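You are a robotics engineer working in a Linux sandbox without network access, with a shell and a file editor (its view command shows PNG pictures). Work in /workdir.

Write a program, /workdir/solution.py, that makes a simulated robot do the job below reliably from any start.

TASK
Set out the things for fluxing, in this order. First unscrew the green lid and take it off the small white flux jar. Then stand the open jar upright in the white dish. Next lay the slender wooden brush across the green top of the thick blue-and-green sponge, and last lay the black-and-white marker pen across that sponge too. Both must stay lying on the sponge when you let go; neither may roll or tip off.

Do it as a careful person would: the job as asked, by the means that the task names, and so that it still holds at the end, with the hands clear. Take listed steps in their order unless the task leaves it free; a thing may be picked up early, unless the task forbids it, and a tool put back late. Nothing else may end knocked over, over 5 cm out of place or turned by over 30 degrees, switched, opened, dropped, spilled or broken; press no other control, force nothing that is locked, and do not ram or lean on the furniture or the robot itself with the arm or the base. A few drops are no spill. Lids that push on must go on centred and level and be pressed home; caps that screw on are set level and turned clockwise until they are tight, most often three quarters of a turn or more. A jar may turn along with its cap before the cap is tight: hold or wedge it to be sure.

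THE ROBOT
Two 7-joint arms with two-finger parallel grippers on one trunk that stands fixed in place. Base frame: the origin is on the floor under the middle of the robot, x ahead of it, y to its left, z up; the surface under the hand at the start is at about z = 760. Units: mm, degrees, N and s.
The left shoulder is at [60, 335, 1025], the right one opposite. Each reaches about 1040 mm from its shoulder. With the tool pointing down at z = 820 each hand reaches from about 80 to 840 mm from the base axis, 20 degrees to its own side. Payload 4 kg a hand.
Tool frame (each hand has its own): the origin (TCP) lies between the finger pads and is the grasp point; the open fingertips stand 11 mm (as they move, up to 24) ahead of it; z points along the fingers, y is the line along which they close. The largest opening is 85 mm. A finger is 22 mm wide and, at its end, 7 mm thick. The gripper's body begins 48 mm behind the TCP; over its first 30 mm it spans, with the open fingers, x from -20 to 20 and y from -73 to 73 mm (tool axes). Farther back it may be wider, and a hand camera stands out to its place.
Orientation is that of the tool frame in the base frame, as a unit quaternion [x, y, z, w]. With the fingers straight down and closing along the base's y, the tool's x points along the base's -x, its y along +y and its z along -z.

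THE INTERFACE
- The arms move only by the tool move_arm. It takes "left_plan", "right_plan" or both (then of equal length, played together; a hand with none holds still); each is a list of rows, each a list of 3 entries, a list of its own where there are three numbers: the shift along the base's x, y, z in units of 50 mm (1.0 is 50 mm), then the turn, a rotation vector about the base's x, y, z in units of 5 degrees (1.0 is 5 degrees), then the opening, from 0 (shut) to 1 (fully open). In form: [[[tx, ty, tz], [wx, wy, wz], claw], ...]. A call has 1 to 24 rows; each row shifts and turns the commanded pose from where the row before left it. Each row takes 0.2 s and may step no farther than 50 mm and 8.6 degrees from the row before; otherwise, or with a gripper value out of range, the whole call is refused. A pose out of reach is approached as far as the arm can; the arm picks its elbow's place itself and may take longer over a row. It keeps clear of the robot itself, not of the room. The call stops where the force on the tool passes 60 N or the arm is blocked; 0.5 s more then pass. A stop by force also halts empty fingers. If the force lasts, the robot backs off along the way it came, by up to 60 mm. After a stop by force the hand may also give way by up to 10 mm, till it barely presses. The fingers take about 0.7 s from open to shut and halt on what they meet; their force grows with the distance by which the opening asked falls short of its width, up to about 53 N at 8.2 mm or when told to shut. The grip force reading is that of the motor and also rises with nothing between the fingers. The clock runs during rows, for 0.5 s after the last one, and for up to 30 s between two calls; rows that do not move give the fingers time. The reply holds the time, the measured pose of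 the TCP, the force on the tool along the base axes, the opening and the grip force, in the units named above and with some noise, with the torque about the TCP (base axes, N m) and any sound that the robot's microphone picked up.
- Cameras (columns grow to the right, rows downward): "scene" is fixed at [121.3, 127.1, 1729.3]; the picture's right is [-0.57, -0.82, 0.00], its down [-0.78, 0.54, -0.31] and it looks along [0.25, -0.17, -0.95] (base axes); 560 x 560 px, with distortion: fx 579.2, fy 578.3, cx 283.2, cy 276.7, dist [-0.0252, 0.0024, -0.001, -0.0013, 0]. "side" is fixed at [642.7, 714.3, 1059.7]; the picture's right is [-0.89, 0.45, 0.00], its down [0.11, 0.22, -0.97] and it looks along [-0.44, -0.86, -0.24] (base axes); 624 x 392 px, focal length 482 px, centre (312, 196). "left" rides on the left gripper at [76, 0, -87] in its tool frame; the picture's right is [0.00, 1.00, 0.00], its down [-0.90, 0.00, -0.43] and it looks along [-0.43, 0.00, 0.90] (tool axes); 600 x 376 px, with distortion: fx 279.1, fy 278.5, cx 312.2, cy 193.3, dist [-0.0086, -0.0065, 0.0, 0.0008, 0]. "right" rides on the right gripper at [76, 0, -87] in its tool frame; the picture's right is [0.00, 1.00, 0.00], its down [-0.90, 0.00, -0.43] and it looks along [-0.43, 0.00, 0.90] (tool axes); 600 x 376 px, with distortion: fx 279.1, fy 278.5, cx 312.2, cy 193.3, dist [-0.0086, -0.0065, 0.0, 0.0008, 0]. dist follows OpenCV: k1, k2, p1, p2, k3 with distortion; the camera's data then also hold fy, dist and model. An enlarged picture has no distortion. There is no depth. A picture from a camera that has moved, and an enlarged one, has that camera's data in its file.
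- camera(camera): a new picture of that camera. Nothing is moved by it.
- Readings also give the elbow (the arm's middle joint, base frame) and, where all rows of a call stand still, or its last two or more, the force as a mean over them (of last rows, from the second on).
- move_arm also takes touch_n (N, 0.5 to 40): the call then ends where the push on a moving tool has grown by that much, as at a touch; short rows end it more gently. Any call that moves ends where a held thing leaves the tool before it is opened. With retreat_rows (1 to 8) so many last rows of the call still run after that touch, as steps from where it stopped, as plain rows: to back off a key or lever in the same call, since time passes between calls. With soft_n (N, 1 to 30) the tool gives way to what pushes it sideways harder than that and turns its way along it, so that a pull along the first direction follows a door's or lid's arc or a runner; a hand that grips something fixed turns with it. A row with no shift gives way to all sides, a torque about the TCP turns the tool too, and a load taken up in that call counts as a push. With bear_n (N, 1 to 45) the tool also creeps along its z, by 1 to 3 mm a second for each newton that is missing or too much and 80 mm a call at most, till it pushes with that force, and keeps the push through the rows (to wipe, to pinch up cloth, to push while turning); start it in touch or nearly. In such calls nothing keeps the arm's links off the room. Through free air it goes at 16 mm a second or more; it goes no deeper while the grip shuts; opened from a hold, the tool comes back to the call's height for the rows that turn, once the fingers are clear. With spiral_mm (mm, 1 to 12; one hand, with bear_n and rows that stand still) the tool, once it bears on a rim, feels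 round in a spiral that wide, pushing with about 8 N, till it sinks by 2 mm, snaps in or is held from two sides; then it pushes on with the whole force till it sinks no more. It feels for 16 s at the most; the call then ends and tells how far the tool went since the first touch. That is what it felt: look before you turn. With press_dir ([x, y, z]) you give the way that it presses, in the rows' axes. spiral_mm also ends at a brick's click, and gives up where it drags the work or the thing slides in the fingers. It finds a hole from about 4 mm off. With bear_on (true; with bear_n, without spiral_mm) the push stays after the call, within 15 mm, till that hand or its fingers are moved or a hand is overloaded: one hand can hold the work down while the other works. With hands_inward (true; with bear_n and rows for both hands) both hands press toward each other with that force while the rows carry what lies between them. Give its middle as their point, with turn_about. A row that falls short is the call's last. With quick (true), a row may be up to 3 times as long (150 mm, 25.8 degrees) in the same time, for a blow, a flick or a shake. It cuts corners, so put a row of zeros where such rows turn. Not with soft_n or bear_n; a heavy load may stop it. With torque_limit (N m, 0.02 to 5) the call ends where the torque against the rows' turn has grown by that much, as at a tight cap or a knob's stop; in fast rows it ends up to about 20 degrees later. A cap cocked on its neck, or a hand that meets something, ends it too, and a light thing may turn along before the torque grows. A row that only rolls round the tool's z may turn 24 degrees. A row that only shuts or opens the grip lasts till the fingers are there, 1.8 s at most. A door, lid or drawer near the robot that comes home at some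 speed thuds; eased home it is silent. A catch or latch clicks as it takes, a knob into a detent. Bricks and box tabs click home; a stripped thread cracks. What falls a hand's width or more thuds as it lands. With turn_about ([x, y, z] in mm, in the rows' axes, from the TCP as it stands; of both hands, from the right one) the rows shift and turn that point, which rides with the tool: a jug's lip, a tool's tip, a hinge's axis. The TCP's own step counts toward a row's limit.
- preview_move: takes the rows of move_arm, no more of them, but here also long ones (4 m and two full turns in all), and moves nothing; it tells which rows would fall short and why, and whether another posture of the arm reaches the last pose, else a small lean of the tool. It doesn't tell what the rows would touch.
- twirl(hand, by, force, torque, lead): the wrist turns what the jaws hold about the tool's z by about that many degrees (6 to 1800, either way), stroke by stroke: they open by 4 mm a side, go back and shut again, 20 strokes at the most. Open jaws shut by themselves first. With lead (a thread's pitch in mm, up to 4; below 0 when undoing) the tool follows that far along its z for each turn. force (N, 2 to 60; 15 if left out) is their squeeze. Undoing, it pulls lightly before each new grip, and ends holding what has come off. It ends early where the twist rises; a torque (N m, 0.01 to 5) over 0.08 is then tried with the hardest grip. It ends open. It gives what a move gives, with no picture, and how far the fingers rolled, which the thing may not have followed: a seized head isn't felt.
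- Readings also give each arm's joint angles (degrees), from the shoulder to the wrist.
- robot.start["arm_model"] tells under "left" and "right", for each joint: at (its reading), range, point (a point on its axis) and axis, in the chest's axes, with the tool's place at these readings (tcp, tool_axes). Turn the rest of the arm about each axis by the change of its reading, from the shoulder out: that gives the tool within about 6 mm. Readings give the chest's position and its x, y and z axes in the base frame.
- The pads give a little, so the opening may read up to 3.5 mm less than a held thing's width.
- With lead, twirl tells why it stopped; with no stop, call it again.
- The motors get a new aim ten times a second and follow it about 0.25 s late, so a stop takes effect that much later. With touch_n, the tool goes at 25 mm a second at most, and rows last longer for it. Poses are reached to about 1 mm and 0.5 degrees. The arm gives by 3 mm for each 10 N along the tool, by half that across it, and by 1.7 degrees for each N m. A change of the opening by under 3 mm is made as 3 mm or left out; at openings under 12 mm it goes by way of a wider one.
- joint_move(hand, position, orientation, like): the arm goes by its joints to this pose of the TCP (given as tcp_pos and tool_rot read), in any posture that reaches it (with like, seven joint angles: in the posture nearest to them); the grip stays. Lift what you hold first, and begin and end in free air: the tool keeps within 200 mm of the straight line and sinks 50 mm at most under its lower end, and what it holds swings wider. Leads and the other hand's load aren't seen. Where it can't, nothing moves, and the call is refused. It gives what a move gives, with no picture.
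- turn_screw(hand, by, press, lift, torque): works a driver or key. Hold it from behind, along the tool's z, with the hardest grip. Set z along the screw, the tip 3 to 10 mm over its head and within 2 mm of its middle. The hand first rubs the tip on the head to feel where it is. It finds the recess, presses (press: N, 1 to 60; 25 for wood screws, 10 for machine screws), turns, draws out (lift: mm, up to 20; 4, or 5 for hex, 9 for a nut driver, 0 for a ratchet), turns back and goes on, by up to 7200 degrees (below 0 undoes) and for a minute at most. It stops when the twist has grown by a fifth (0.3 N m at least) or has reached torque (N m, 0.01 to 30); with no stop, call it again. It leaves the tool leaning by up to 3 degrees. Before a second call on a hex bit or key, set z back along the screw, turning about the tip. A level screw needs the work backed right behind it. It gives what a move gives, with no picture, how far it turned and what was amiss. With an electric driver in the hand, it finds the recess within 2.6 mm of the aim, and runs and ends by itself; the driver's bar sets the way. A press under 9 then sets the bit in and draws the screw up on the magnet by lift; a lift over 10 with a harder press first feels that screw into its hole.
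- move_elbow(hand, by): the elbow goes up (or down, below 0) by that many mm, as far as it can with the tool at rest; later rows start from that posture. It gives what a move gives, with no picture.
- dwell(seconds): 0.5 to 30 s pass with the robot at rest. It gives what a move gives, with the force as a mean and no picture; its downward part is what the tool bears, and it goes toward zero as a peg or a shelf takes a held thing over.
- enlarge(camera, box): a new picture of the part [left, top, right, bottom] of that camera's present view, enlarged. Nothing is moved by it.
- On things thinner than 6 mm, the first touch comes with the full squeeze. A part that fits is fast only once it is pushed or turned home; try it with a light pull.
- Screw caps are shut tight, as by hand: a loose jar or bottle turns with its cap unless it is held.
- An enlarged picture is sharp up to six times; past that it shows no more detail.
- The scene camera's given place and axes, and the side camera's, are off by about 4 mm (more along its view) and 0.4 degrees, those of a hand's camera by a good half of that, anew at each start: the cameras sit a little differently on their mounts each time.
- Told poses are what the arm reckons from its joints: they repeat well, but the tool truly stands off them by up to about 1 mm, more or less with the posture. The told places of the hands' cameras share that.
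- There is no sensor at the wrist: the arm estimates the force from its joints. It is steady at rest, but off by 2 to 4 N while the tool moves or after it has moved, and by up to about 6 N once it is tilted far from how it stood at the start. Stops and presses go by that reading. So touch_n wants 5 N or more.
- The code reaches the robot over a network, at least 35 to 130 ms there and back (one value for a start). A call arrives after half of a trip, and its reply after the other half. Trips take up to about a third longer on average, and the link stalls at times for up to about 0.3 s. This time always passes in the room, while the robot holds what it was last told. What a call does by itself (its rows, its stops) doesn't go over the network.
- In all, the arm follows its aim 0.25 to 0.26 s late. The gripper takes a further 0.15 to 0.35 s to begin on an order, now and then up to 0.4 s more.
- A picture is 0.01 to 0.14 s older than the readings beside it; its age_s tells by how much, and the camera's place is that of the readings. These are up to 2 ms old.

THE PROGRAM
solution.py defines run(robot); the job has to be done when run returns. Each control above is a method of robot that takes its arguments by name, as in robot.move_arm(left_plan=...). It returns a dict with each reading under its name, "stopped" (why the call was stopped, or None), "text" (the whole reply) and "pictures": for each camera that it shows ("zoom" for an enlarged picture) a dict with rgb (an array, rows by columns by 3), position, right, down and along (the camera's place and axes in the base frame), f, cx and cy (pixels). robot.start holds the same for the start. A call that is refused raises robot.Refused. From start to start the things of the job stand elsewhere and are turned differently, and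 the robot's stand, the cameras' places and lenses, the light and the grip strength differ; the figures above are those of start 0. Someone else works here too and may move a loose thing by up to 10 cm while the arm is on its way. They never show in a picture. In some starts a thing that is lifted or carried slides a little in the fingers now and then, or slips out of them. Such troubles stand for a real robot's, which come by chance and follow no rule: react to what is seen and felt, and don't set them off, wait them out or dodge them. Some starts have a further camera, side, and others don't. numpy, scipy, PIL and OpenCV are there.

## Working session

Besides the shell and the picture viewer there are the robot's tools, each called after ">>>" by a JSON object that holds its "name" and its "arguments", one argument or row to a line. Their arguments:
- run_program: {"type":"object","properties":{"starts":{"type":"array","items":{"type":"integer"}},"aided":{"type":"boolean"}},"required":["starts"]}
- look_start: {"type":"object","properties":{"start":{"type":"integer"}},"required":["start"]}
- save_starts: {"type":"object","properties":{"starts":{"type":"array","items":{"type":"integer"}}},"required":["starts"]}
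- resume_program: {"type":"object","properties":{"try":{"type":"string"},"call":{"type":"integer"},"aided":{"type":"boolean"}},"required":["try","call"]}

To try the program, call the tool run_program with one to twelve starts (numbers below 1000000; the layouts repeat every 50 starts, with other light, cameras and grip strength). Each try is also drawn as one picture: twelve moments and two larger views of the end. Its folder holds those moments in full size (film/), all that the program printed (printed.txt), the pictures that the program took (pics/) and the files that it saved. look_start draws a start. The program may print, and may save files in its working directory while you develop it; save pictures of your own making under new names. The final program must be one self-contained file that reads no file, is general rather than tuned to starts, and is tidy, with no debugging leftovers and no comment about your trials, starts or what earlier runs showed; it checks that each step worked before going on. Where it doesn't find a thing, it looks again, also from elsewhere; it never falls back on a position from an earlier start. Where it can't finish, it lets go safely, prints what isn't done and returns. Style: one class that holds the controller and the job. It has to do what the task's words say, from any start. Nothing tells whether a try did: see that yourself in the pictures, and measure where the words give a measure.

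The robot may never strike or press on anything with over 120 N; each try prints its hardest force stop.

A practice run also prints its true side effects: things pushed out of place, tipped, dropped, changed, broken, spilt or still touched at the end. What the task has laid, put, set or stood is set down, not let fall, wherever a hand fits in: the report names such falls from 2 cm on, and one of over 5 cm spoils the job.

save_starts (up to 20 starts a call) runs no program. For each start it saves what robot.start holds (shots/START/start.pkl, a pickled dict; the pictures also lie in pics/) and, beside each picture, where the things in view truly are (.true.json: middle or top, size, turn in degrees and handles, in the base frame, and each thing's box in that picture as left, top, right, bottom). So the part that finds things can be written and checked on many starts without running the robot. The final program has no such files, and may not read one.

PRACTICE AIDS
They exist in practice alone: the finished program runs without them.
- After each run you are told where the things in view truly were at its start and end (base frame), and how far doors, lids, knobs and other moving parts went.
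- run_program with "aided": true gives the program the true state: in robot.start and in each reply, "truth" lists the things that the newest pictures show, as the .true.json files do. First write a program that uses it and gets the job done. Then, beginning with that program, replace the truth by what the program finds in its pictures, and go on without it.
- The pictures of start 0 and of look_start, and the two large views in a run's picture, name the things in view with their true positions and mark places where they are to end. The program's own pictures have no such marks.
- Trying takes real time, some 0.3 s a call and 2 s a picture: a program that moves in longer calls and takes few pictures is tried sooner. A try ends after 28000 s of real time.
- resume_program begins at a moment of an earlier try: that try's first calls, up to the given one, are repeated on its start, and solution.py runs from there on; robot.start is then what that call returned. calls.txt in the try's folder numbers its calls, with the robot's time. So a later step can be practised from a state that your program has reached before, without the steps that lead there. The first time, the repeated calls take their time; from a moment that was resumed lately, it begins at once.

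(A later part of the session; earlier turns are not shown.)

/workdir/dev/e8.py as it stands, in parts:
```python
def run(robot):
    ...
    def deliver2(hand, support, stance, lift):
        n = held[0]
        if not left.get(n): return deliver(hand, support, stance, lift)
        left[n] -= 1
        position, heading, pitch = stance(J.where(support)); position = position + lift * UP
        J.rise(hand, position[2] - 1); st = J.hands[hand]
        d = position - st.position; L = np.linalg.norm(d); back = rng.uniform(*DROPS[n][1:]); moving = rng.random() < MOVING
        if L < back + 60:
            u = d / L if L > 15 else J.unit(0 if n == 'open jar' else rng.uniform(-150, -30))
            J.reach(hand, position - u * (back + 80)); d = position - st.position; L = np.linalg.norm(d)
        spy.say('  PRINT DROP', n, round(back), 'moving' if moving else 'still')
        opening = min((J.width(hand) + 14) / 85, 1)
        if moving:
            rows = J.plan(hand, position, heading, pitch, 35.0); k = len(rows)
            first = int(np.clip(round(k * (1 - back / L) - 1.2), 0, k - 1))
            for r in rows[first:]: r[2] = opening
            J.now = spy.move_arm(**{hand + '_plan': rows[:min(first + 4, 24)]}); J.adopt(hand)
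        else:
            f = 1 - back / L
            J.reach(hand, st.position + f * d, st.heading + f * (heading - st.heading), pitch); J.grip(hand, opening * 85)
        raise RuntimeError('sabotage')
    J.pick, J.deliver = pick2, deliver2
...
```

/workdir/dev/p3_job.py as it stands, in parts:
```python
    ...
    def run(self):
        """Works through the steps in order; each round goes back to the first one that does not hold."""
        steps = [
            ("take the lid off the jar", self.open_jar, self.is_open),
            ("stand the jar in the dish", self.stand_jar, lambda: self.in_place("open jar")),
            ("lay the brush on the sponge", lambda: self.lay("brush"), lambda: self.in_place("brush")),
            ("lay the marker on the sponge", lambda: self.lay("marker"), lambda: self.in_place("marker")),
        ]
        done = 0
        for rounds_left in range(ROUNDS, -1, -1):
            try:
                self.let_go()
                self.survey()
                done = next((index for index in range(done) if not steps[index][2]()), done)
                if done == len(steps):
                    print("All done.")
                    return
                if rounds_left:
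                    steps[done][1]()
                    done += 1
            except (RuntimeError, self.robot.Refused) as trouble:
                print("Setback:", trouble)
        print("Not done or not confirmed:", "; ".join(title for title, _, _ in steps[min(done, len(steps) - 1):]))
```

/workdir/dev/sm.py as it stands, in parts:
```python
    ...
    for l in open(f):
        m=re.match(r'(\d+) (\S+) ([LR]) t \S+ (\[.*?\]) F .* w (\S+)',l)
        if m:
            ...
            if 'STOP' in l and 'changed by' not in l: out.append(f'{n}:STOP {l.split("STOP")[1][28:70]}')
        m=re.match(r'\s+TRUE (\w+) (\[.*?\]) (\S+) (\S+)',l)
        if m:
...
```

>>> {"name": "run_program", "arguments": {
  "starts": [0,3,4,5,6,7],
  "aided": true
}}

```text
start 0: the program ran to its end; ended at 304 s after 247 calls; force stops 0; side effects: none; picture: runs/016_start0/film.png
truly, at the start (base frame, mm): flux jar middle [400.0, 200.0, 781.0], turned 90.0 degrees; white weighing dish top [520.0, 200.0, 762.0], turned 90.0 degrees; flux brush middle [509.0, 0.0, 766.0], turned 90.0 degrees; bench sponge middle [352.0, -337.0, 776.0]; marker pen middle [476.0, -182.0, 769.0], turned 109.0 degrees; flux jar lid middle [400.0, 200.0, 800.0], turned 90.0 degrees; weighing dish middle [520.0, 200.0, 770.0], turned 90.0 degrees; inspection stamp middle [675.0, -170.0, 788.0], turned 100.0 degrees; clean filter cassette middle [725.0, -300.0, 766.0], turned 90.0 degrees; potentiometer shaft middle [717.0, 133.0, 780.0], turned to 150.0 degrees (shut 0.0, open 300.0); potentiometer shaft middle [722.0, 148.0, 780.0], turned to 150.0 degrees (shut 0.0, open 300.0); potentiometer shaft middle [733.0, 160.0, 780.0], turned to 150.0 degrees (shut 0.0, open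 300.0); wired potentiometer middle [721.0, 132.0, 769.0], turned 165.0 degrees; wired potentiometer middle [725.0, 147.0, 769.0], turned 158.0 degrees; wired potentiometer middle [736.0, 158.0, 769.0], turned 151.0 degrees; potentiometer shaft middle [748.0, 170.0, 780.0], turned to 150.0 degrees (shut 0.0, open 300.0)
truly, at the end (base frame, mm): flux jar middle [400.0, 200.0, 781.0], turned 90.0 degrees; white weighing dish top [520.0, 200.0, 762.0], turned 90.0 degrees; flux brush middle [349.0, -328.0, 790.0], turned 47.0 degrees; bench sponge middle [352.0, -336.0, 776.0]; marker pen middle [374.0, -348.0, 799.0], turned -138.0 degrees; flux jar lid middle [400.0, 200.0, 800.0], turned 90.0 degrees; weighing dish middle [520.0, 200.0, 770.0], turned 90.0 degrees
truly, parts that move: potentiometer shaft turns from 0 (shut) to 300 (open) degrees: 150 at the start, 150 to 150 on the way, 150 at the end; potentiometer shaft turns from 0 (shut) to 300 (open) degrees: 150 at the start, 150 to 150 on the way, 150 at the end; potentiometer shaft turns from 0 (shut) to 300 (open) degrees: 150 at the start, 150 to 150 on the way, 150 at the end; potentiometer shaft turns from 0 (shut) to 300 (open) degrees: 150 at the start, 150 to 150 on the way, 150 at the end; lead wire turns from 0 (shut) to 100 (open) degrees: -0.1 at the start, -0.1 to -0.1 on the way, -0.1 at the end; lead wire turns from 0 (shut) to 100 (open) degrees: 0.1 at the start, 0.1 to 0.1 on the way, 0.1 at the end; potentiometer shaft turns from 0 (shut) to 300 (open) degrees: 150 at the start, 150 to 150 on the way, 150 at the end
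All done.

start 3: the program ran to its end; ended at 785 s after 482 calls; force stops 0; side effects: bench sponge tipped; bench sponge was pushed out of place; bench sponge was dropped, not set down; picture: runs/016_start3/film.png
truly, at the start (base frame, mm): flux jar middle [350.0, 150.0, 781.0], turned 90.0 degrees; white weighing dish top [470.0, 150.0, 762.0], turned 90.0 degrees; flux brush middle [459.0, -50.0, 766.0], turned 90.0 degrees; bench sponge middle [327.0, -240.0, 776.0]; marker pen middle [323.0, -96.0, 769.0], turned -81.0 degrees; inspection stamp middle [625.0, -220.0, 788.0], turned 100.0 degrees; weighing dish middle [470.0, 150.0, 770.0], turned 90.0 degrees; flux jar lid middle [350.0, 150.0, 800.0], turned 90.0 degrees; potentiometer shaft middle [684.0, 225.0, 778.0], turned to 150.0 degrees (shut 0.0, open 300.0); potentiometer shaft middle [672.0, 98.0, 780.0], turned to 150.0 degrees (shut 0.0, open 300.0); potentiometer shaft middle [698.0, 241.0, 778.0], turned to 150.0 degrees (shut 0.0, open 300.0); potentiometer shaft middle [683.0, 110.0, 780.0], turned to 150.0 degrees (shut 0.0, open 300.0); bagged potentiometer middle [688.0, 225.0, 766.0], turned 178.0 degrees; potentiometer shaft middle [667.0, 83.0, 780.0], turned to 150.0 degrees (shut 0.0, open 300.0); bagged potentiometer middle [690.0, 257.0, 769.0], turned 5.0 degrees; potentiometer shaft middle [698.0, 120.0, 780.0], turned to 150.0 degrees (shut 0.0, open 300.0)
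truly, at the end (base frame, mm): flux jar middle [351.0, 151.0, 781.0], turned 90.0 degrees; white weighing dish top [470.0, 150.0, 762.0], turned 90.0 degrees; flux brush middle [415.0, -4.0, 766.0], turned -44.0 degrees; bench sponge middle [356.0, -133.0, 788.0]; marker pen middle [323.0, -96.0, 769.0], turned -82.0 degrees; flux jar lid middle [351.0, 151.0, 800.0], turned 90.0 degrees; extractor fan middle [689.0, 620.0, 860.0], turned to -0.0 degrees (shut 0.0, open 360.0); clean filter cassette middle [675.0, -350.0, 766.0], turned 90.0 degrees; weighing dish middle [470.0, 150.0, 770.0], turned 90.0 degrees; inspection stamp middle [625.0, -220.0, 788.0], turned 100.0 degrees; fume extractor middle [700.0, 620.0, 847.0], turned 90.0 degrees; ink pad middle [710.0, -485.0, 765.0], turned -180.0 degrees; potentiometer shaft middle [707.0, 281.0, 778.0], turned to 150.0 degrees (shut 0.0, open 300.0); bagged potentiometer middle [690.0, 257.0, 769.0], turned 5.0 degrees; bagged potentiometer middle [711.0, 299.0, 768.0], turned -70.0 degrees; bagged potentiometer middle [718.0, 320.0, 766.0], turned -37.0 degrees
truly, parts that move: potentiometer shaft turns from 0 (shut) to 300 (open) degrees: 150 at the start, 150 to 150 on the way, 150 at the end; potentiometer shaft turns from 0 (shut) to 300 (open) degrees: 150 at the start, 150 to 150 on the way, 150 at the end; potentiometer shaft turns from 0 (shut) to 300 (open) degrees: 150 at the start, 150 to 150 on the way, 150 at the end; potentiometer shaft turns from 0 (shut) to 300 (open) degrees: 150 at the start, 150 to 150 on the way, 150 at the end; potentiometer shaft turns from 0 (shut) to 300 (open) degrees: 150 at the start, 150 to 150 on the way, 150 at the end; potentiometer shaft turns from 0 (shut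) to 300 (open) degrees: 150 at the start, 150 to 150 on the way, 150 at the end; extractor fan turns from 0 (shut) to 360 (open) degrees: -0 at the start, -0 to -0 on the way, -0 at the end; potentiometer shaft turns from 0 (shut) to 300 (open) degrees: 150 at the start, 150 to 150 on the way, 150 at the end
Not done or not confirmed: lay the brush on the sponge; lay the marker on the sponge

start 4: the program ran to its end; ended at 421 s after 301 calls; force stops 0; side effects: none; picture: runs/016_start4/film.png
truly, at the start (base frame, mm): flux jar middle [450.0, 150.0, 781.0], turned 90.0 degrees; white weighing dish top [570.0, 150.0, 762.0], turned 90.0 degrees; flux brush middle [559.0, -50.0, 766.0], turned 90.0 degrees; bench sponge middle [528.0, -184.0, 776.0]; marker pen middle [415.0, -205.0, 769.0], turned -56.0 degrees; flux jar lid middle [450.0, 150.0, 800.0], turned 90.0 degrees; weighing dish middle [570.0, 150.0, 770.0], turned 90.0 degrees; inspection stamp middle [725.0, -220.0, 788.0], turned 100.0 degrees; clean filter cassette middle [775.0, -350.0, 766.0], turned 90.0 degrees; batch card middle [810.0, -240.0, 760.0], turned 93.0 degrees; potentiometer shaft middle [784.0, 225.0, 778.0], turned to 150.0 degrees (shut 0.0, open 300.0); potentiometer shaft middle [772.0, 98.0, 780.0], turned to 150.0 degrees (shut 0.0, open 300.0); bagged potentiometer middle [788.0, 225.0, 766.0], turned 178.0 degrees; potentiometer shaft middle [767.0, 83.0, 780.0], turned to 150.0 degrees (shut 0.0, open 300.0); bagged potentiometer middle [790.0, 257.0, 769.0], turned 5.0 degrees; potentiometer shaft middle [783.0, 110.0, 780.0], turned to 150.0 degrees (shut 0.0, open 300.0)
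truly, at the end (base frame, mm): flux jar middle [450.0, 150.0, 781.0], turned 90.0 degrees; white weighing dish top [570.0, 150.0, 762.0], turned 90.0 degrees; flux brush middle [518.0, -179.0, 790.0], turned 64.0 degrees; bench sponge middle [523.0, -189.0, 776.0]; marker pen middle [547.0, -198.0, 800.0], turned 78.0 degrees; flux jar lid middle [450.0, 150.0, 800.0], turned 90.0 degrees; weighing dish middle [570.0, 150.0, 770.0], turned 90.0 degrees
truly, parts that move: potentiometer shaft turns from 0 (shut) to 300 (open) degrees: 150 at the start, 150 to 150 on the way, 150 at the end; potentiometer shaft turns from 0 (shut) to 300 (open) degrees: 150 at the start, 150 to 150 on the way, 150 at the end; potentiometer shaft turns from 0 (shut) to 300 (open) degrees: 150 at the start, 150 to 150 on the way, 150 at the end; potentiometer shaft turns from 0 (shut) to 300 (open) degrees: 150 at the start, 150 to 150 on the way, 150 at the end; lead wire turns from 0 (shut) to 100 (open) degrees: -0.1 at the start, -0.1 to -0.1 on the way, -0.1 at the end; lead wire turns from 0 (shut) to 100 (open) degrees: 0.1 at the start, 0.1 to 0.1 on the way, 0.1 at the end; lead wire turns from 0 (shut) to 100 (open) degrees: -0.1 at the start, -0.1 to -0.1 on the way, -0.1 at the end; potentiometer shaft turns from 0 (shut) to 300 (open) degrees: 150 at the start, 150 to 150 on the way, 150 at the end
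All done.

start 5: the program ran to its end; ended at 599 s after 505 calls; force stops 0; side effects: none; picture: runs/016_start5/film.png
truly, at the start (base frame, mm): flux jar middle [400.0, 200.0, 781.0], turned 90.0 degrees; white weighing dish top [520.0, 200.0, 762.0], turned 90.0 degrees; flux brush middle [509.0, 0.0, 766.0], turned 90.0 degrees; bench sponge middle [434.0, -344.0, 776.0]; marker pen middle [334.0, 161.0, 769.0], turned -81.0 degrees; flux jar lid middle [400.0, 200.0, 800.0], turned 90.0 degrees; weighing dish middle [520.0, 200.0, 770.0], turned 90.0 degrees; inspection stamp middle [675.0, -170.0, 788.0], turned 100.0 degrees; clean filter cassette middle [725.0, -300.0, 766.0], turned 90.0 degrees; potentiometer shaft middle [722.0, 148.0, 780.0], turned to 150.0 degrees (shut 0.0, open 300.0); potentiometer shaft middle [718.0, 133.0, 780.0], turned to 150.0 degrees (shut 0.0, open 300.0); potentiometer shaft middle [734.0, 275.0, 778.0], turned to 150.0 degrees (shut 0.0, open 300.0); potentiometer shaft middle [733.0, 160.0, 780.0], turned to 150.0 degrees (shut 0.0, open 300.0); wired potentiometer middle [726.0, 146.0, 769.0], turned 158.0 degrees; batch card middle [760.0, -190.0, 760.0], turned 93.0 degrees; wired potentiometer middle [721.0, 132.0, 769.0], turned 165.0 degrees
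truly, at the end (base frame, mm): flux jar middle [400.0, 200.0, 781.0], turned 90.0 degrees; white weighing dish top [520.0, 200.0, 762.0], turned 90.0 degrees; flux brush middle [453.0, -183.0, 765.0], turned -16.0 degrees; bench sponge middle [436.0, -346.0, 776.0]; marker pen middle [460.0, -345.0, 801.0], turned -169.0 degrees; flux jar lid middle [400.0, 200.0, 800.0], turned 90.0 degrees; weighing dish middle [520.0, 200.0, 770.0], turned 90.0 degrees
truly, parts that move: potentiometer shaft turns from 0 (shut) to 300 (open) degrees: 150 at the start, 150 to 150 on the way, 150 at the end; potentiometer shaft turns from 0 (shut) to 300 (open) degrees: 150 at the start, 150 to 150 on the way, 150 at the end; potentiometer shaft turns from 0 (shut) to 300 (open) degrees: 150 at the start, 150 to 150 on the way, 150 at the end; potentiometer shaft turns from 0 (shut) to 300 (open) degrees: 150 at the start, 150 to 150 on the way, 150 at the end; lead wire turns from 0 (shut) to 100 (open) degrees: -0.1 at the start, -0.1 to -0.1 on the way, -0.1 at the end; lead wire turns from 0 (shut) to 100 (open) degrees: -0.4 at the start, -0.4 to -0.4 on the way, -0.4 at the end; lead plug turns from 0 (shut) to 100 (open) degrees: -0 at the start, -0 to -0 on the way, -0 at the end; potentiometer shaft turns from 0 (shut) to 300 (open) degrees: 150 at the start, 150 to 150 on the way, 150 at the end
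Not done or not confirmed: lay the brush on the sponge; lay the marker on the sponge

start 6: the program ran to its end; ended at 709 s after 485 calls; force stops 0; side effects: bench sponge tipped; bench sponge was pushed out of place; picture: runs/016_start6/film.png
truly, at the start (base frame, mm): flux jar middle [450.0, 250.0, 781.0], turned 90.0 degrees; white weighing dish top [570.0, 250.0, 762.0], turned 90.0 degrees; flux brush middle [559.0, 50.0, 766.0], turned 90.0 degrees; bench sponge middle [396.0, -198.0, 776.0]; marker pen middle [421.0, -20.0, 769.0], turned -9.0 degrees; flux jar lid middle [450.0, 250.0, 800.0], turned 90.0 degrees; weighing dish middle [570.0, 250.0, 770.0], turned 90.0 degrees; inspection stamp middle [725.0, -120.0, 788.0], turned 100.0 degrees; potentiometer shaft middle [767.0, 183.0, 780.0], turned to 150.0 degrees (shut 0.0, open 300.0); potentiometer shaft middle [772.0, 198.0, 780.0], turned to 150.0 degrees (shut 0.0, open 300.0); potentiometer shaft middle [783.0, 210.0, 780.0], turned to 150.0 degrees (shut 0.0, open 300.0); wired potentiometer middle [771.0, 182.0, 769.0], turned 165.0 degrees; wired potentiometer middle [775.0, 197.0, 769.0], turned 158.0 degrees; clean filter cassette middle [775.0, -250.0, 766.0], turned 90.0 degrees; wired potentiometer middle [786.0, 208.0, 769.0], turned 151.0 degrees; potentiometer shaft middle [798.0, 220.0, 780.0], turned to 150.0 degrees (shut 0.0, open 300.0)
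truly, at the end (base frame, mm): flux jar middle [450.0, 250.0, 781.0], turned 90.0 degrees; white weighing dish top [570.0, 250.0, 762.0], turned 90.0 degrees; flux brush middle [417.0, -315.0, 806.0], turned 116.0 degrees; bench sponge middle [424.0, -266.0, 793.0]; marker pen middle [453.0, -308.0, 813.0], turned 88.0 degrees; flux jar lid middle [450.0, 250.0, 800.0], turned 90.0 degrees; weighing dish middle [570.0, 250.0, 770.0], turned 90.0 degrees
truly, parts that move: potentiometer shaft turns from 0 (shut) to 300 (open) degrees: 150 at the start, 150 to 150 on the way, 150 at the end; potentiometer shaft turns from 0 (shut) to 300 (open) degrees: 150 at the start, 150 to 150 on the way, 150 at the end; potentiometer shaft turns from 0 (shut) to 300 (open) degrees: 150 at the start, 150 to 150 on the way, 150 at the end; potentiometer shaft turns from 0 (shut) to 300 (open) degrees: 150 at the start, 150 to 150 on the way, 150 at the end; lead wire turns from 0 (shut) to 100 (open) degrees: -0.1 at the start, -0.1 to -0.1 on the way, -0.1 at the end; lead wire turns from 0 (shut) to 100 (open) degrees: 0.1 at the start, 0.1 to 0.1 on the way, 0.1 at the end; lead wire turns from 0 (shut) to 100 (open) degrees: -0.4 at the start, -0.4 to -0.4 on the way, -0.4 at the end; lead wire turns from 0 (shut) to 100 (open) degrees: -0.1 at the start, -0.1 to -0.1 on the way, -0.1 at the end
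Not done or not confirmed: lay the marker on the sponge

start 7: the program ran to its end; ended at 449 s after 317 calls; force stops 0; side effects: none; picture: runs/016_start7/film.png
truly, at the start (base frame, mm): flux jar middle [450.0, 200.0, 781.0], turned 90.0 degrees; white weighing dish top [570.0, 200.0, 762.0], turned 90.0 degrees; flux brush middle [559.0, 0.0, 766.0], turned 90.0 degrees; bench sponge middle [467.0, -143.0, 776.0]; marker pen middle [565.0, -219.0, 769.0], turned 74.0 degrees; flux jar lid middle [450.0, 200.0, 800.0], turned 90.0 degrees; inspection stamp middle [725.0, -170.0, 788.0], turned 100.0 degrees; weighing dish middle [570.0, 200.0, 770.0], turned 90.0 degrees; clean filter cassette middle [775.0, -300.0, 766.0], turned 90.0 degrees; batch card middle [810.0, -190.0, 760.0], turned 93.0 degrees; potentiometer shaft middle [772.0, 148.0, 780.0], turned to 150.0 degrees (shut 0.0, open 300.0); potentiometer shaft middle [784.0, 275.0, 778.0], turned to 150.0 degrees (shut 0.0, open 300.0); potentiometer shaft middle [767.0, 133.0, 780.0], turned to 150.0 degrees (shut 0.0, open 300.0); potentiometer shaft middle [783.0, 160.0, 780.0], turned to 150.0 degrees (shut 0.0, open 300.0); wired potentiometer middle [775.0, 147.0, 769.0], turned 158.0 degrees; bagged potentiometer middle [788.0, 275.0, 766.0], turned 178.0 degrees
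truly, at the end (base frame, mm): flux jar middle [450.0, 200.0, 781.0], turned 90.0 degrees; white weighing dish top [570.0, 200.0, 762.0], turned 90.0 degrees; flux brush middle [469.0, -136.0, 801.0], turned -63.0 degrees; bench sponge middle [469.0, -124.0, 776.0]; marker pen middle [488.0, -110.0, 800.0], turned -62.0 degrees; flux jar lid middle [450.0, 200.0, 800.0], turned 90.0 degrees; weighing dish middle [570.0, 200.0, 770.0], turned 90.0 degrees
truly, parts that move: potentiometer shaft turns from 0 (shut) to 300 (open) degrees: 150 at the start, 150 to 150 on the way, 150 at the end; potentiometer shaft turns from 0 (shut) to 300 (open) degrees: 150 at the start, 150 to 150 on the way, 150 at the end; potentiometer shaft turns from 0 (shut) to 300 (open) degrees: 150 at the start, 150 to 150 on the way, 150 at the end; potentiometer shaft turns from 0 (shut) to 300 (open) degrees: 150 at the start, 150 to 150 on the way, 150 at the end; potentiometer shaft turns from 0 (shut) to 300 (open) degrees: 150 at the start, 150 to 150 on the way, 150 at the end; lead wire turns from 0 (shut) to 100 (open) degrees: -0.1 at the start, -0.1 to -0.1 on the way, -0.1 at the end; lead wire turns from 0 (shut) to 100 (open) degrees: -0.1 at the start, -0.1 to -0.1 on the way, -0.1 at the end; lead wire turns from 0 (shut) to 100 (open) degrees: 0.1 at the start, 0.1 to 0.1 on the way, 0.1 at the end
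All done.
```

```bash
cd /workdir/dev; cat > ev.py <<'E'
import sys,re
# compact event list: python3 ev.py run_start
for r in sys.argv[1:]:
    print('==',r); out=[]; T={}; n=0; last={}
    for l in open(f'/workdir/runs/{r}/log.txt'):
        m=re.match(r'(\d+) (\S+) ([LR]) t \S+ (\[.*?\]) F .* w (\S+)',l)
        if m:
            n=int(m[1]); fn=m[2]
            if fn.startswith('grip<pick') and float(m[5])<25 and 'left' not in fn and last.get('f','').startswith('move<feel'): out.append(f'grip@{n} z{eval(m[4])[2]:.0f} w{m[5]}')
            if fn.startswith('grip<release<deliver'): out.append(f'laid@{n} z{eval(m[4])[2]:.0f}')
            if fn.startswith('grip<release<put_down'): out.append(f'aside@{n}')
            last['f']=fn
        m=re.match(r'(\d+) look<\S*survey\S* camera .*right',l)
        if m: last['s']=int(m[1])
        m=re.match(r'\s+TRUE (\w+) (\[.*?\]) (\S+) (\S+)',l)
        if m: T[m[1]]=f'{m[1]}{[int(x) for x in eval(m[2])]}{m[3]}/{m[4]}'.replace(' ','').replace('.0/','/').replace('None/None','')
        if 'grip<pick' in l and not last.get('p'): 
            ch=[v for k,v in T.items() if last.get(k)!=v and k in('brush','marker','sponge','jar')]; last.update(T); out.append(f'\n  {n} '+' '.join(ch))
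        if 'grip<pick' in l: last['p']=1
        if 'survey' in l: last['p']=0
        if 'DROP' in l: out.append(l.split('PRINT')[1].strip())
        if 'picked' in l: out.append(re.sub(r'np\.\w+\(?|[()]','',l.split('picked')[1].strip()).split('[')[0].split(' ',1)[1].strip())
        if 'Setback' in l and 'sabotage' not in l: out.append('!'+l.split('Setback:')[1].strip()[:40])
    print('; '.join(out)); print('  END',' '.join(v for k,v in T.items() if k in('brush','marker','sponge','jar')))
E
python3 ev.py 016_start0 016_start4 016_start7; python3 ev.py 016_start3 | head -12;  python3 ev.py 016_start5 | head -16; python3 ev.py 016_start6 | head -16
```

```text
== 016_start0

  12 jar[400,200,781]90/0 brush[509,0,766]90/90 sponge[352,-337,776] marker[476,-182,769]109/0; grip@19 z786 w6.8; 8.0,; DROP brush 78 moving; 
  29 brush[398,-252,783]63/90; grip@36 z787 w6.8; 8.0,; DROP brush 48 moving; 
  46 brush[381,-296,791]54/90; grip@58 z818 w7.2; 8.0,; DROP brush 70 still; 
  70 brush[383,-294,790]49/90; grip@79 z819 w7.2; -4.0,; DROP brush 27 still; 
  91 brush[377,-319,798]43/88; grip@100 z818 w7.2; -4.0,; laid@109 z823; 
  115 brush[332,-318,798]46/90; grip@122 z787 w16.8; 3.0,; DROP marker 70 still; 
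  133 brush[349,-333,798]61/90 marker[416,-318,791]-157/85; grip@142 z786 w16.4; 3.0,; aside@147; 
  153 marker[431,-195,770]-156/90; grip@160 z786 w16.4; 3.0,; DROP marker 60 moving; 
  170 brush[351,-334,790]60/0 marker[407,-319,791]-124/152; grip@179 z786 w15.9; 3.0,; aside@184; 
  190 brush[352,-336,790]65/0 marker[521,-381,768]-123/162; grip@197 z787 w16.4; 3.0,; DROP marker 69 moving; 
  207 marker[440,-368,768]-130/145; grip@214 z786 w16.8; 3.0,; DROP marker 83 still; 
  226 marker[457,-371,768]-133/145; grip@233 z787 w16.8; 3.0,; laid@242 z817
  END jar[400,200,781]90/0 brush[349,-328,790]47/0 sponge[352,-337,776] marker[374,-348,799]-138/149
== 016_start4

  12 jar[450,150,781]90/0 brush[559,-50,766]90/90 sponge[528,-184,776] marker[415,-205,769]-56/0; grip@19 z787 w6.9; 8.0,; DROP brush 39 moving; 
  29 brush[519,-154,799]95/92; grip@42 z788 w6.3; 20.0,; aside@47; 
  53 brush[454,-20,766]89/90 sponge[521,-187,776]; grip@60 z787 w6.9; 8.0,; DROP brush 47 still; 
  71 brush[520,-154,797]81/90; grip@78 z787 w6.3; 20.0,; aside@83; 
  89 brush[450,-29,766]80/90 sponge[520,-188,776]; grip@96 z787 w6.9; 8.0,; DROP brush 73 still; 
  107 brush[506,-136,792]85/90; grip@114 z786 w6.3; 8.0,; aside@119; 
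  125 brush[448,1,766]85/90; grip@132 z786 w7.3; 8.0,; DROP brush 99 moving; 
  142 brush[497,-113,786]77/82; grip@149 z787 w6.9; 8.0,; aside@154; 
  160 brush[442,17,766]79/90; grip@167 z786 w7.3; 8.0,; laid@174 z815; 
  180 brush[534,-201,798]75/90; grip@187 z786 w16.8; 3.0,; DROP marker 71 still; 
  199 marker[435,-203,788]13/18; grip@212 z785 w16.5; 3.0,; aside@217; 
  223 marker[481,-52,769]11/0; grip@230 z786 w16.8; 3.0,; DROP marker 56 moving; 
  240 marker[470,-123,769]42/162; grip@247 z787 w16.8; 3.0,; DROP marker 95 still; 
  259 brush[523,-181,790]70/1 sponge[524,-187,776] marker[459,-105,770]57/108; grip@266 z787 w16.8; 3.0,; DROP marker 84 still; 
  278 marker[468,-133,768]57/145; grip@287 z787 w16.8; 15.0,; laid@296 z817
  END jar[450,150,781]90/0 brush[518,-179,790]64/1 sponge[523,-189,776] marker[547,-198,800]78/144
== 016_start7

  12 jar[450,200,781]90/0 brush[559,0,766]90/90 sponge[467,-143,776] marker[565,-219,769]74/0; grip@19 z787 w6.8; 8.0,; DROP brush 31 still; 
  30 brush[462,-134,798]-13/90; grip@37 z819 w6.8; 8.0,; DROP brush 41 moving; 
  48 brush[485,-136,798]-20/90; grip@55 z818 w6.8; 8.0,; DROP brush 86 moving; 
  66 brush[485,-137,798]-29/89 marker[570,-279,769]72/0; grip@73 z819 w6.8; 8.0,; DROP brush 64 moving; 
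  84 brush[497,-139,803]-35/88; grip@93 z819 w7.1; 8.0,; laid@102 z821; 
  108 brush[453,-149,798]-34/90 sponge[468,-143,776]; grip@115 z786 w16.4; 3.0,; DROP marker 46 still; 
  129 brush[546,-136,766]-139/90 sponge[471,-127,776] marker[517,-201,769]3/162; grip@136 z788 w6.8; 8.0,; laid@145 z819; 
  151 brush[448,-135,797]-55/90; grip@158 z786 w16.4; 3.0,; aside@163; 
  169 brush[462,-126,801]-61/180 marker[565,-310,769]3/162; grip@176 z787 w16.7; 3.0,; DROP marker 61 moving; 
  186 brush[476,-118,801]-68/180 marker[525,-162,789]-56/145; !the marker does not stay in place; 
  209 brush[478,-137,812]-62/145 sponge[469,-125,776] marker[520,-162,789]-54/154; grip@228 z800 w17.7; 51.0,; aside@233; 
  239 brush[474,-132,801]-64/177 sponge[468,-123,776] marker[456,-262,768]-56/162; grip@246 z786 w16.4; 3.0,; DROP marker 90 still; 
  257 marker[437,-218,769]-54/18; grip@264 z787 w16.7; 3.0,; DROP marker 79 still; 
  276 marker[436,-187,768]-44/54; grip@283 z786 w16.7; 15.0,; aside@288; 
  294 brush[474,-133,801]-65/177 sponge[469,-124,776] marker[551,-305,768]-44/54; grip@303 z786 w16.7; 3.0,; laid@312 z816
  END jar[450,200,781]90/0 brush[469,-136,801]-63/178 sponge[469,-124,776] marker[488,-110,800]-62/51
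== 016_start3

  12 jar[350,150,781]90/0 brush[459,-50,766]90/90 sponge[327,-240,776] marker[323,-96,769]-81/0; grip@19 z785 w6.7; 8.0,; DROP brush 72 moving; 
  29 brush[353,-209,789]47/18; grip@38 z818 w12.0; 8.0,; DROP brush 27 moving; 
  49 brush[349,-238,793]23/19; !the brush does not stay in place; 
  71 brush[348,-237,793]25/19; grip@82 z819 w12.0; 8.0,; DROP brush 47 still; 
  94 brush[359,-241,789]20/16; !the brush does not stay in place; 
  116 brush[431,-302,766]97/85 sponge[396,-221,782]; grip@123 z786 w6.7; 8.0,; aside@128; !the sponge is not to be seen; !the sponge is not to be seen; !the sponge is not to be seen; 
  206 brush[355,-430,766]97/90 sponge[365,-216,793]; grip@222 z785 w6.7; 8.0,; DROP brush 17 still; !the sponge is not to be seen; 
  273 brush[306,144,766]-100/90 sponge[356,-133,788]; grip@280 z791 w6.7; 8.0,; !the sponge is no longer where it was; aside@288; !the sponge is not to be seen; !the sponge is not to be seen; !the sponge is not to be seen; !the sponge is not to be seen; !the sponge is not to be seen; !the sponge is not to be seen; !the sponge is not to be seen; !the sponge is not to be seen; !the sponge is not to be seen
  END jar[350,150,781]90/0 brush[415,-4,766]-44/90 sponge[356,-133,788] marker[323,-96,769]-81/0
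== 016_start5

  12 jar[400,200,781]90/0 brush[509,0,766]90/90 sponge[434,-344,776] marker[334,161,769]-81/0; grip@19 z786 w6.9; 8.0,; DROP brush 85 still; 
  30 brush[444,-268,766]27/90; grip@37 z787 w6.9; 8.0,; aside@42; 
  48 brush[412,-164,766]26/90; grip@55 z787 w6.9; 8.0,; DROP brush 24 still; 
  66 brush[432,-337,798]26/89; grip@73 z818 w6.9; 8.0,; DROP brush 79 moving; 
  84 brush[426,-280,766]24/90; grip@91 z786 w18.2; !the right hand missed the brush; 
  98 brush[428,-284,766]22/90; grip@105 z786 w18.2; !the right hand missed the brush; 
  112 brush[428,-286,766]17/85; grip@119 z791 w7.3; 32.0,; aside@124; 
  130 brush[391,-183,766]16/90 sponge[433,-346,776]; grip@137 z787 w6.9; 8.0,; DROP brush 17 still; 
  148 brush[430,-347,798]23/90; grip@155 z818 w6.9; 8.0,; laid@162 z817; 
  168 brush[416,-324,797]24/90; grip@175 z786 w16.5; 3.0,; aside@180; 
  186 marker[440,51,769]-81/0; grip@193 z785 w16.8; 3.0,; DROP marker 93 moving; 
  203 marker[435,-270,768]-161/36; grip@210 z787 w16.8; -9.0,; aside@215; 
  221 brush[416,-322,798]8/90 sponge[436,-346,776] marker[414,-160,768]-161/36; grip@228 z787 w16.8; 3.0,; DROP marker 31 still; 
  242 brush[419,-295,788]-15/7 marker[460,-345,801]-169/131; !the brush does not stay in place; 
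== 016_start6

  12 jar[450,250,781]90/0 brush[559,50,766]90/90 sponge[396,-198,776] marker[421,-20,769]-9/0; grip@19 z787 w6.7; 8.0,; DROP brush 63 moving; 
  29 brush[403,-161,788]107/15; grip@41 z818 w11.8; 20.0,; DROP brush 42 still; 
  53 brush[400,-171,791]99/18; grip@60 z818 w11.8; 8.0,; DROP brush 22 moving; 
  71 brush[390,-180,791]87/10; grip@78 z818 w11.8; 8.0,; DROP brush 36 moving; 
  89 brush[407,-171,791]98/18; grip@96 z818 w11.8; 8.0,; laid@105 z816; 
  111 brush[377,-186,790]93/3; grip@118 z787 w16.6; 3.0,; DROP marker 45 still; 
  129 brush[380,-186,791]90/5 marker[401,-152,795]68/63; !the marker does not stay in place; 
  153 brush[376,-184,791]89/6 marker[405,-148,792]62/22; !the marker does not stay in place; 
  178 brush[375,-182,791]93/7 marker[406,-147,792]63/22; grip@194 z792 w17.8; 27.0,; aside@199; 
  205 brush[364,-173,766]81/90 sponge[432,-205,776] marker[527,-131,770]52/90; grip@212 z787 w16.6; 3.0,; DROP marker 98 moving; 
  226 marker[529,-157,768]76/54; grip@233 z785 w7.0; 8.0,; aside@238; 
  244 brush[456,-44,766]81/90; grip@251 z787 w7.0; 8.0,; laid@260 z818; 
  266 brush[420,-212,798]85/90; grip@273 z786 w16.3; 3.0,; DROP marker 24 still; 
  284 marker[473,-197,799]84/73; !the marker does not stay in place; 
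```

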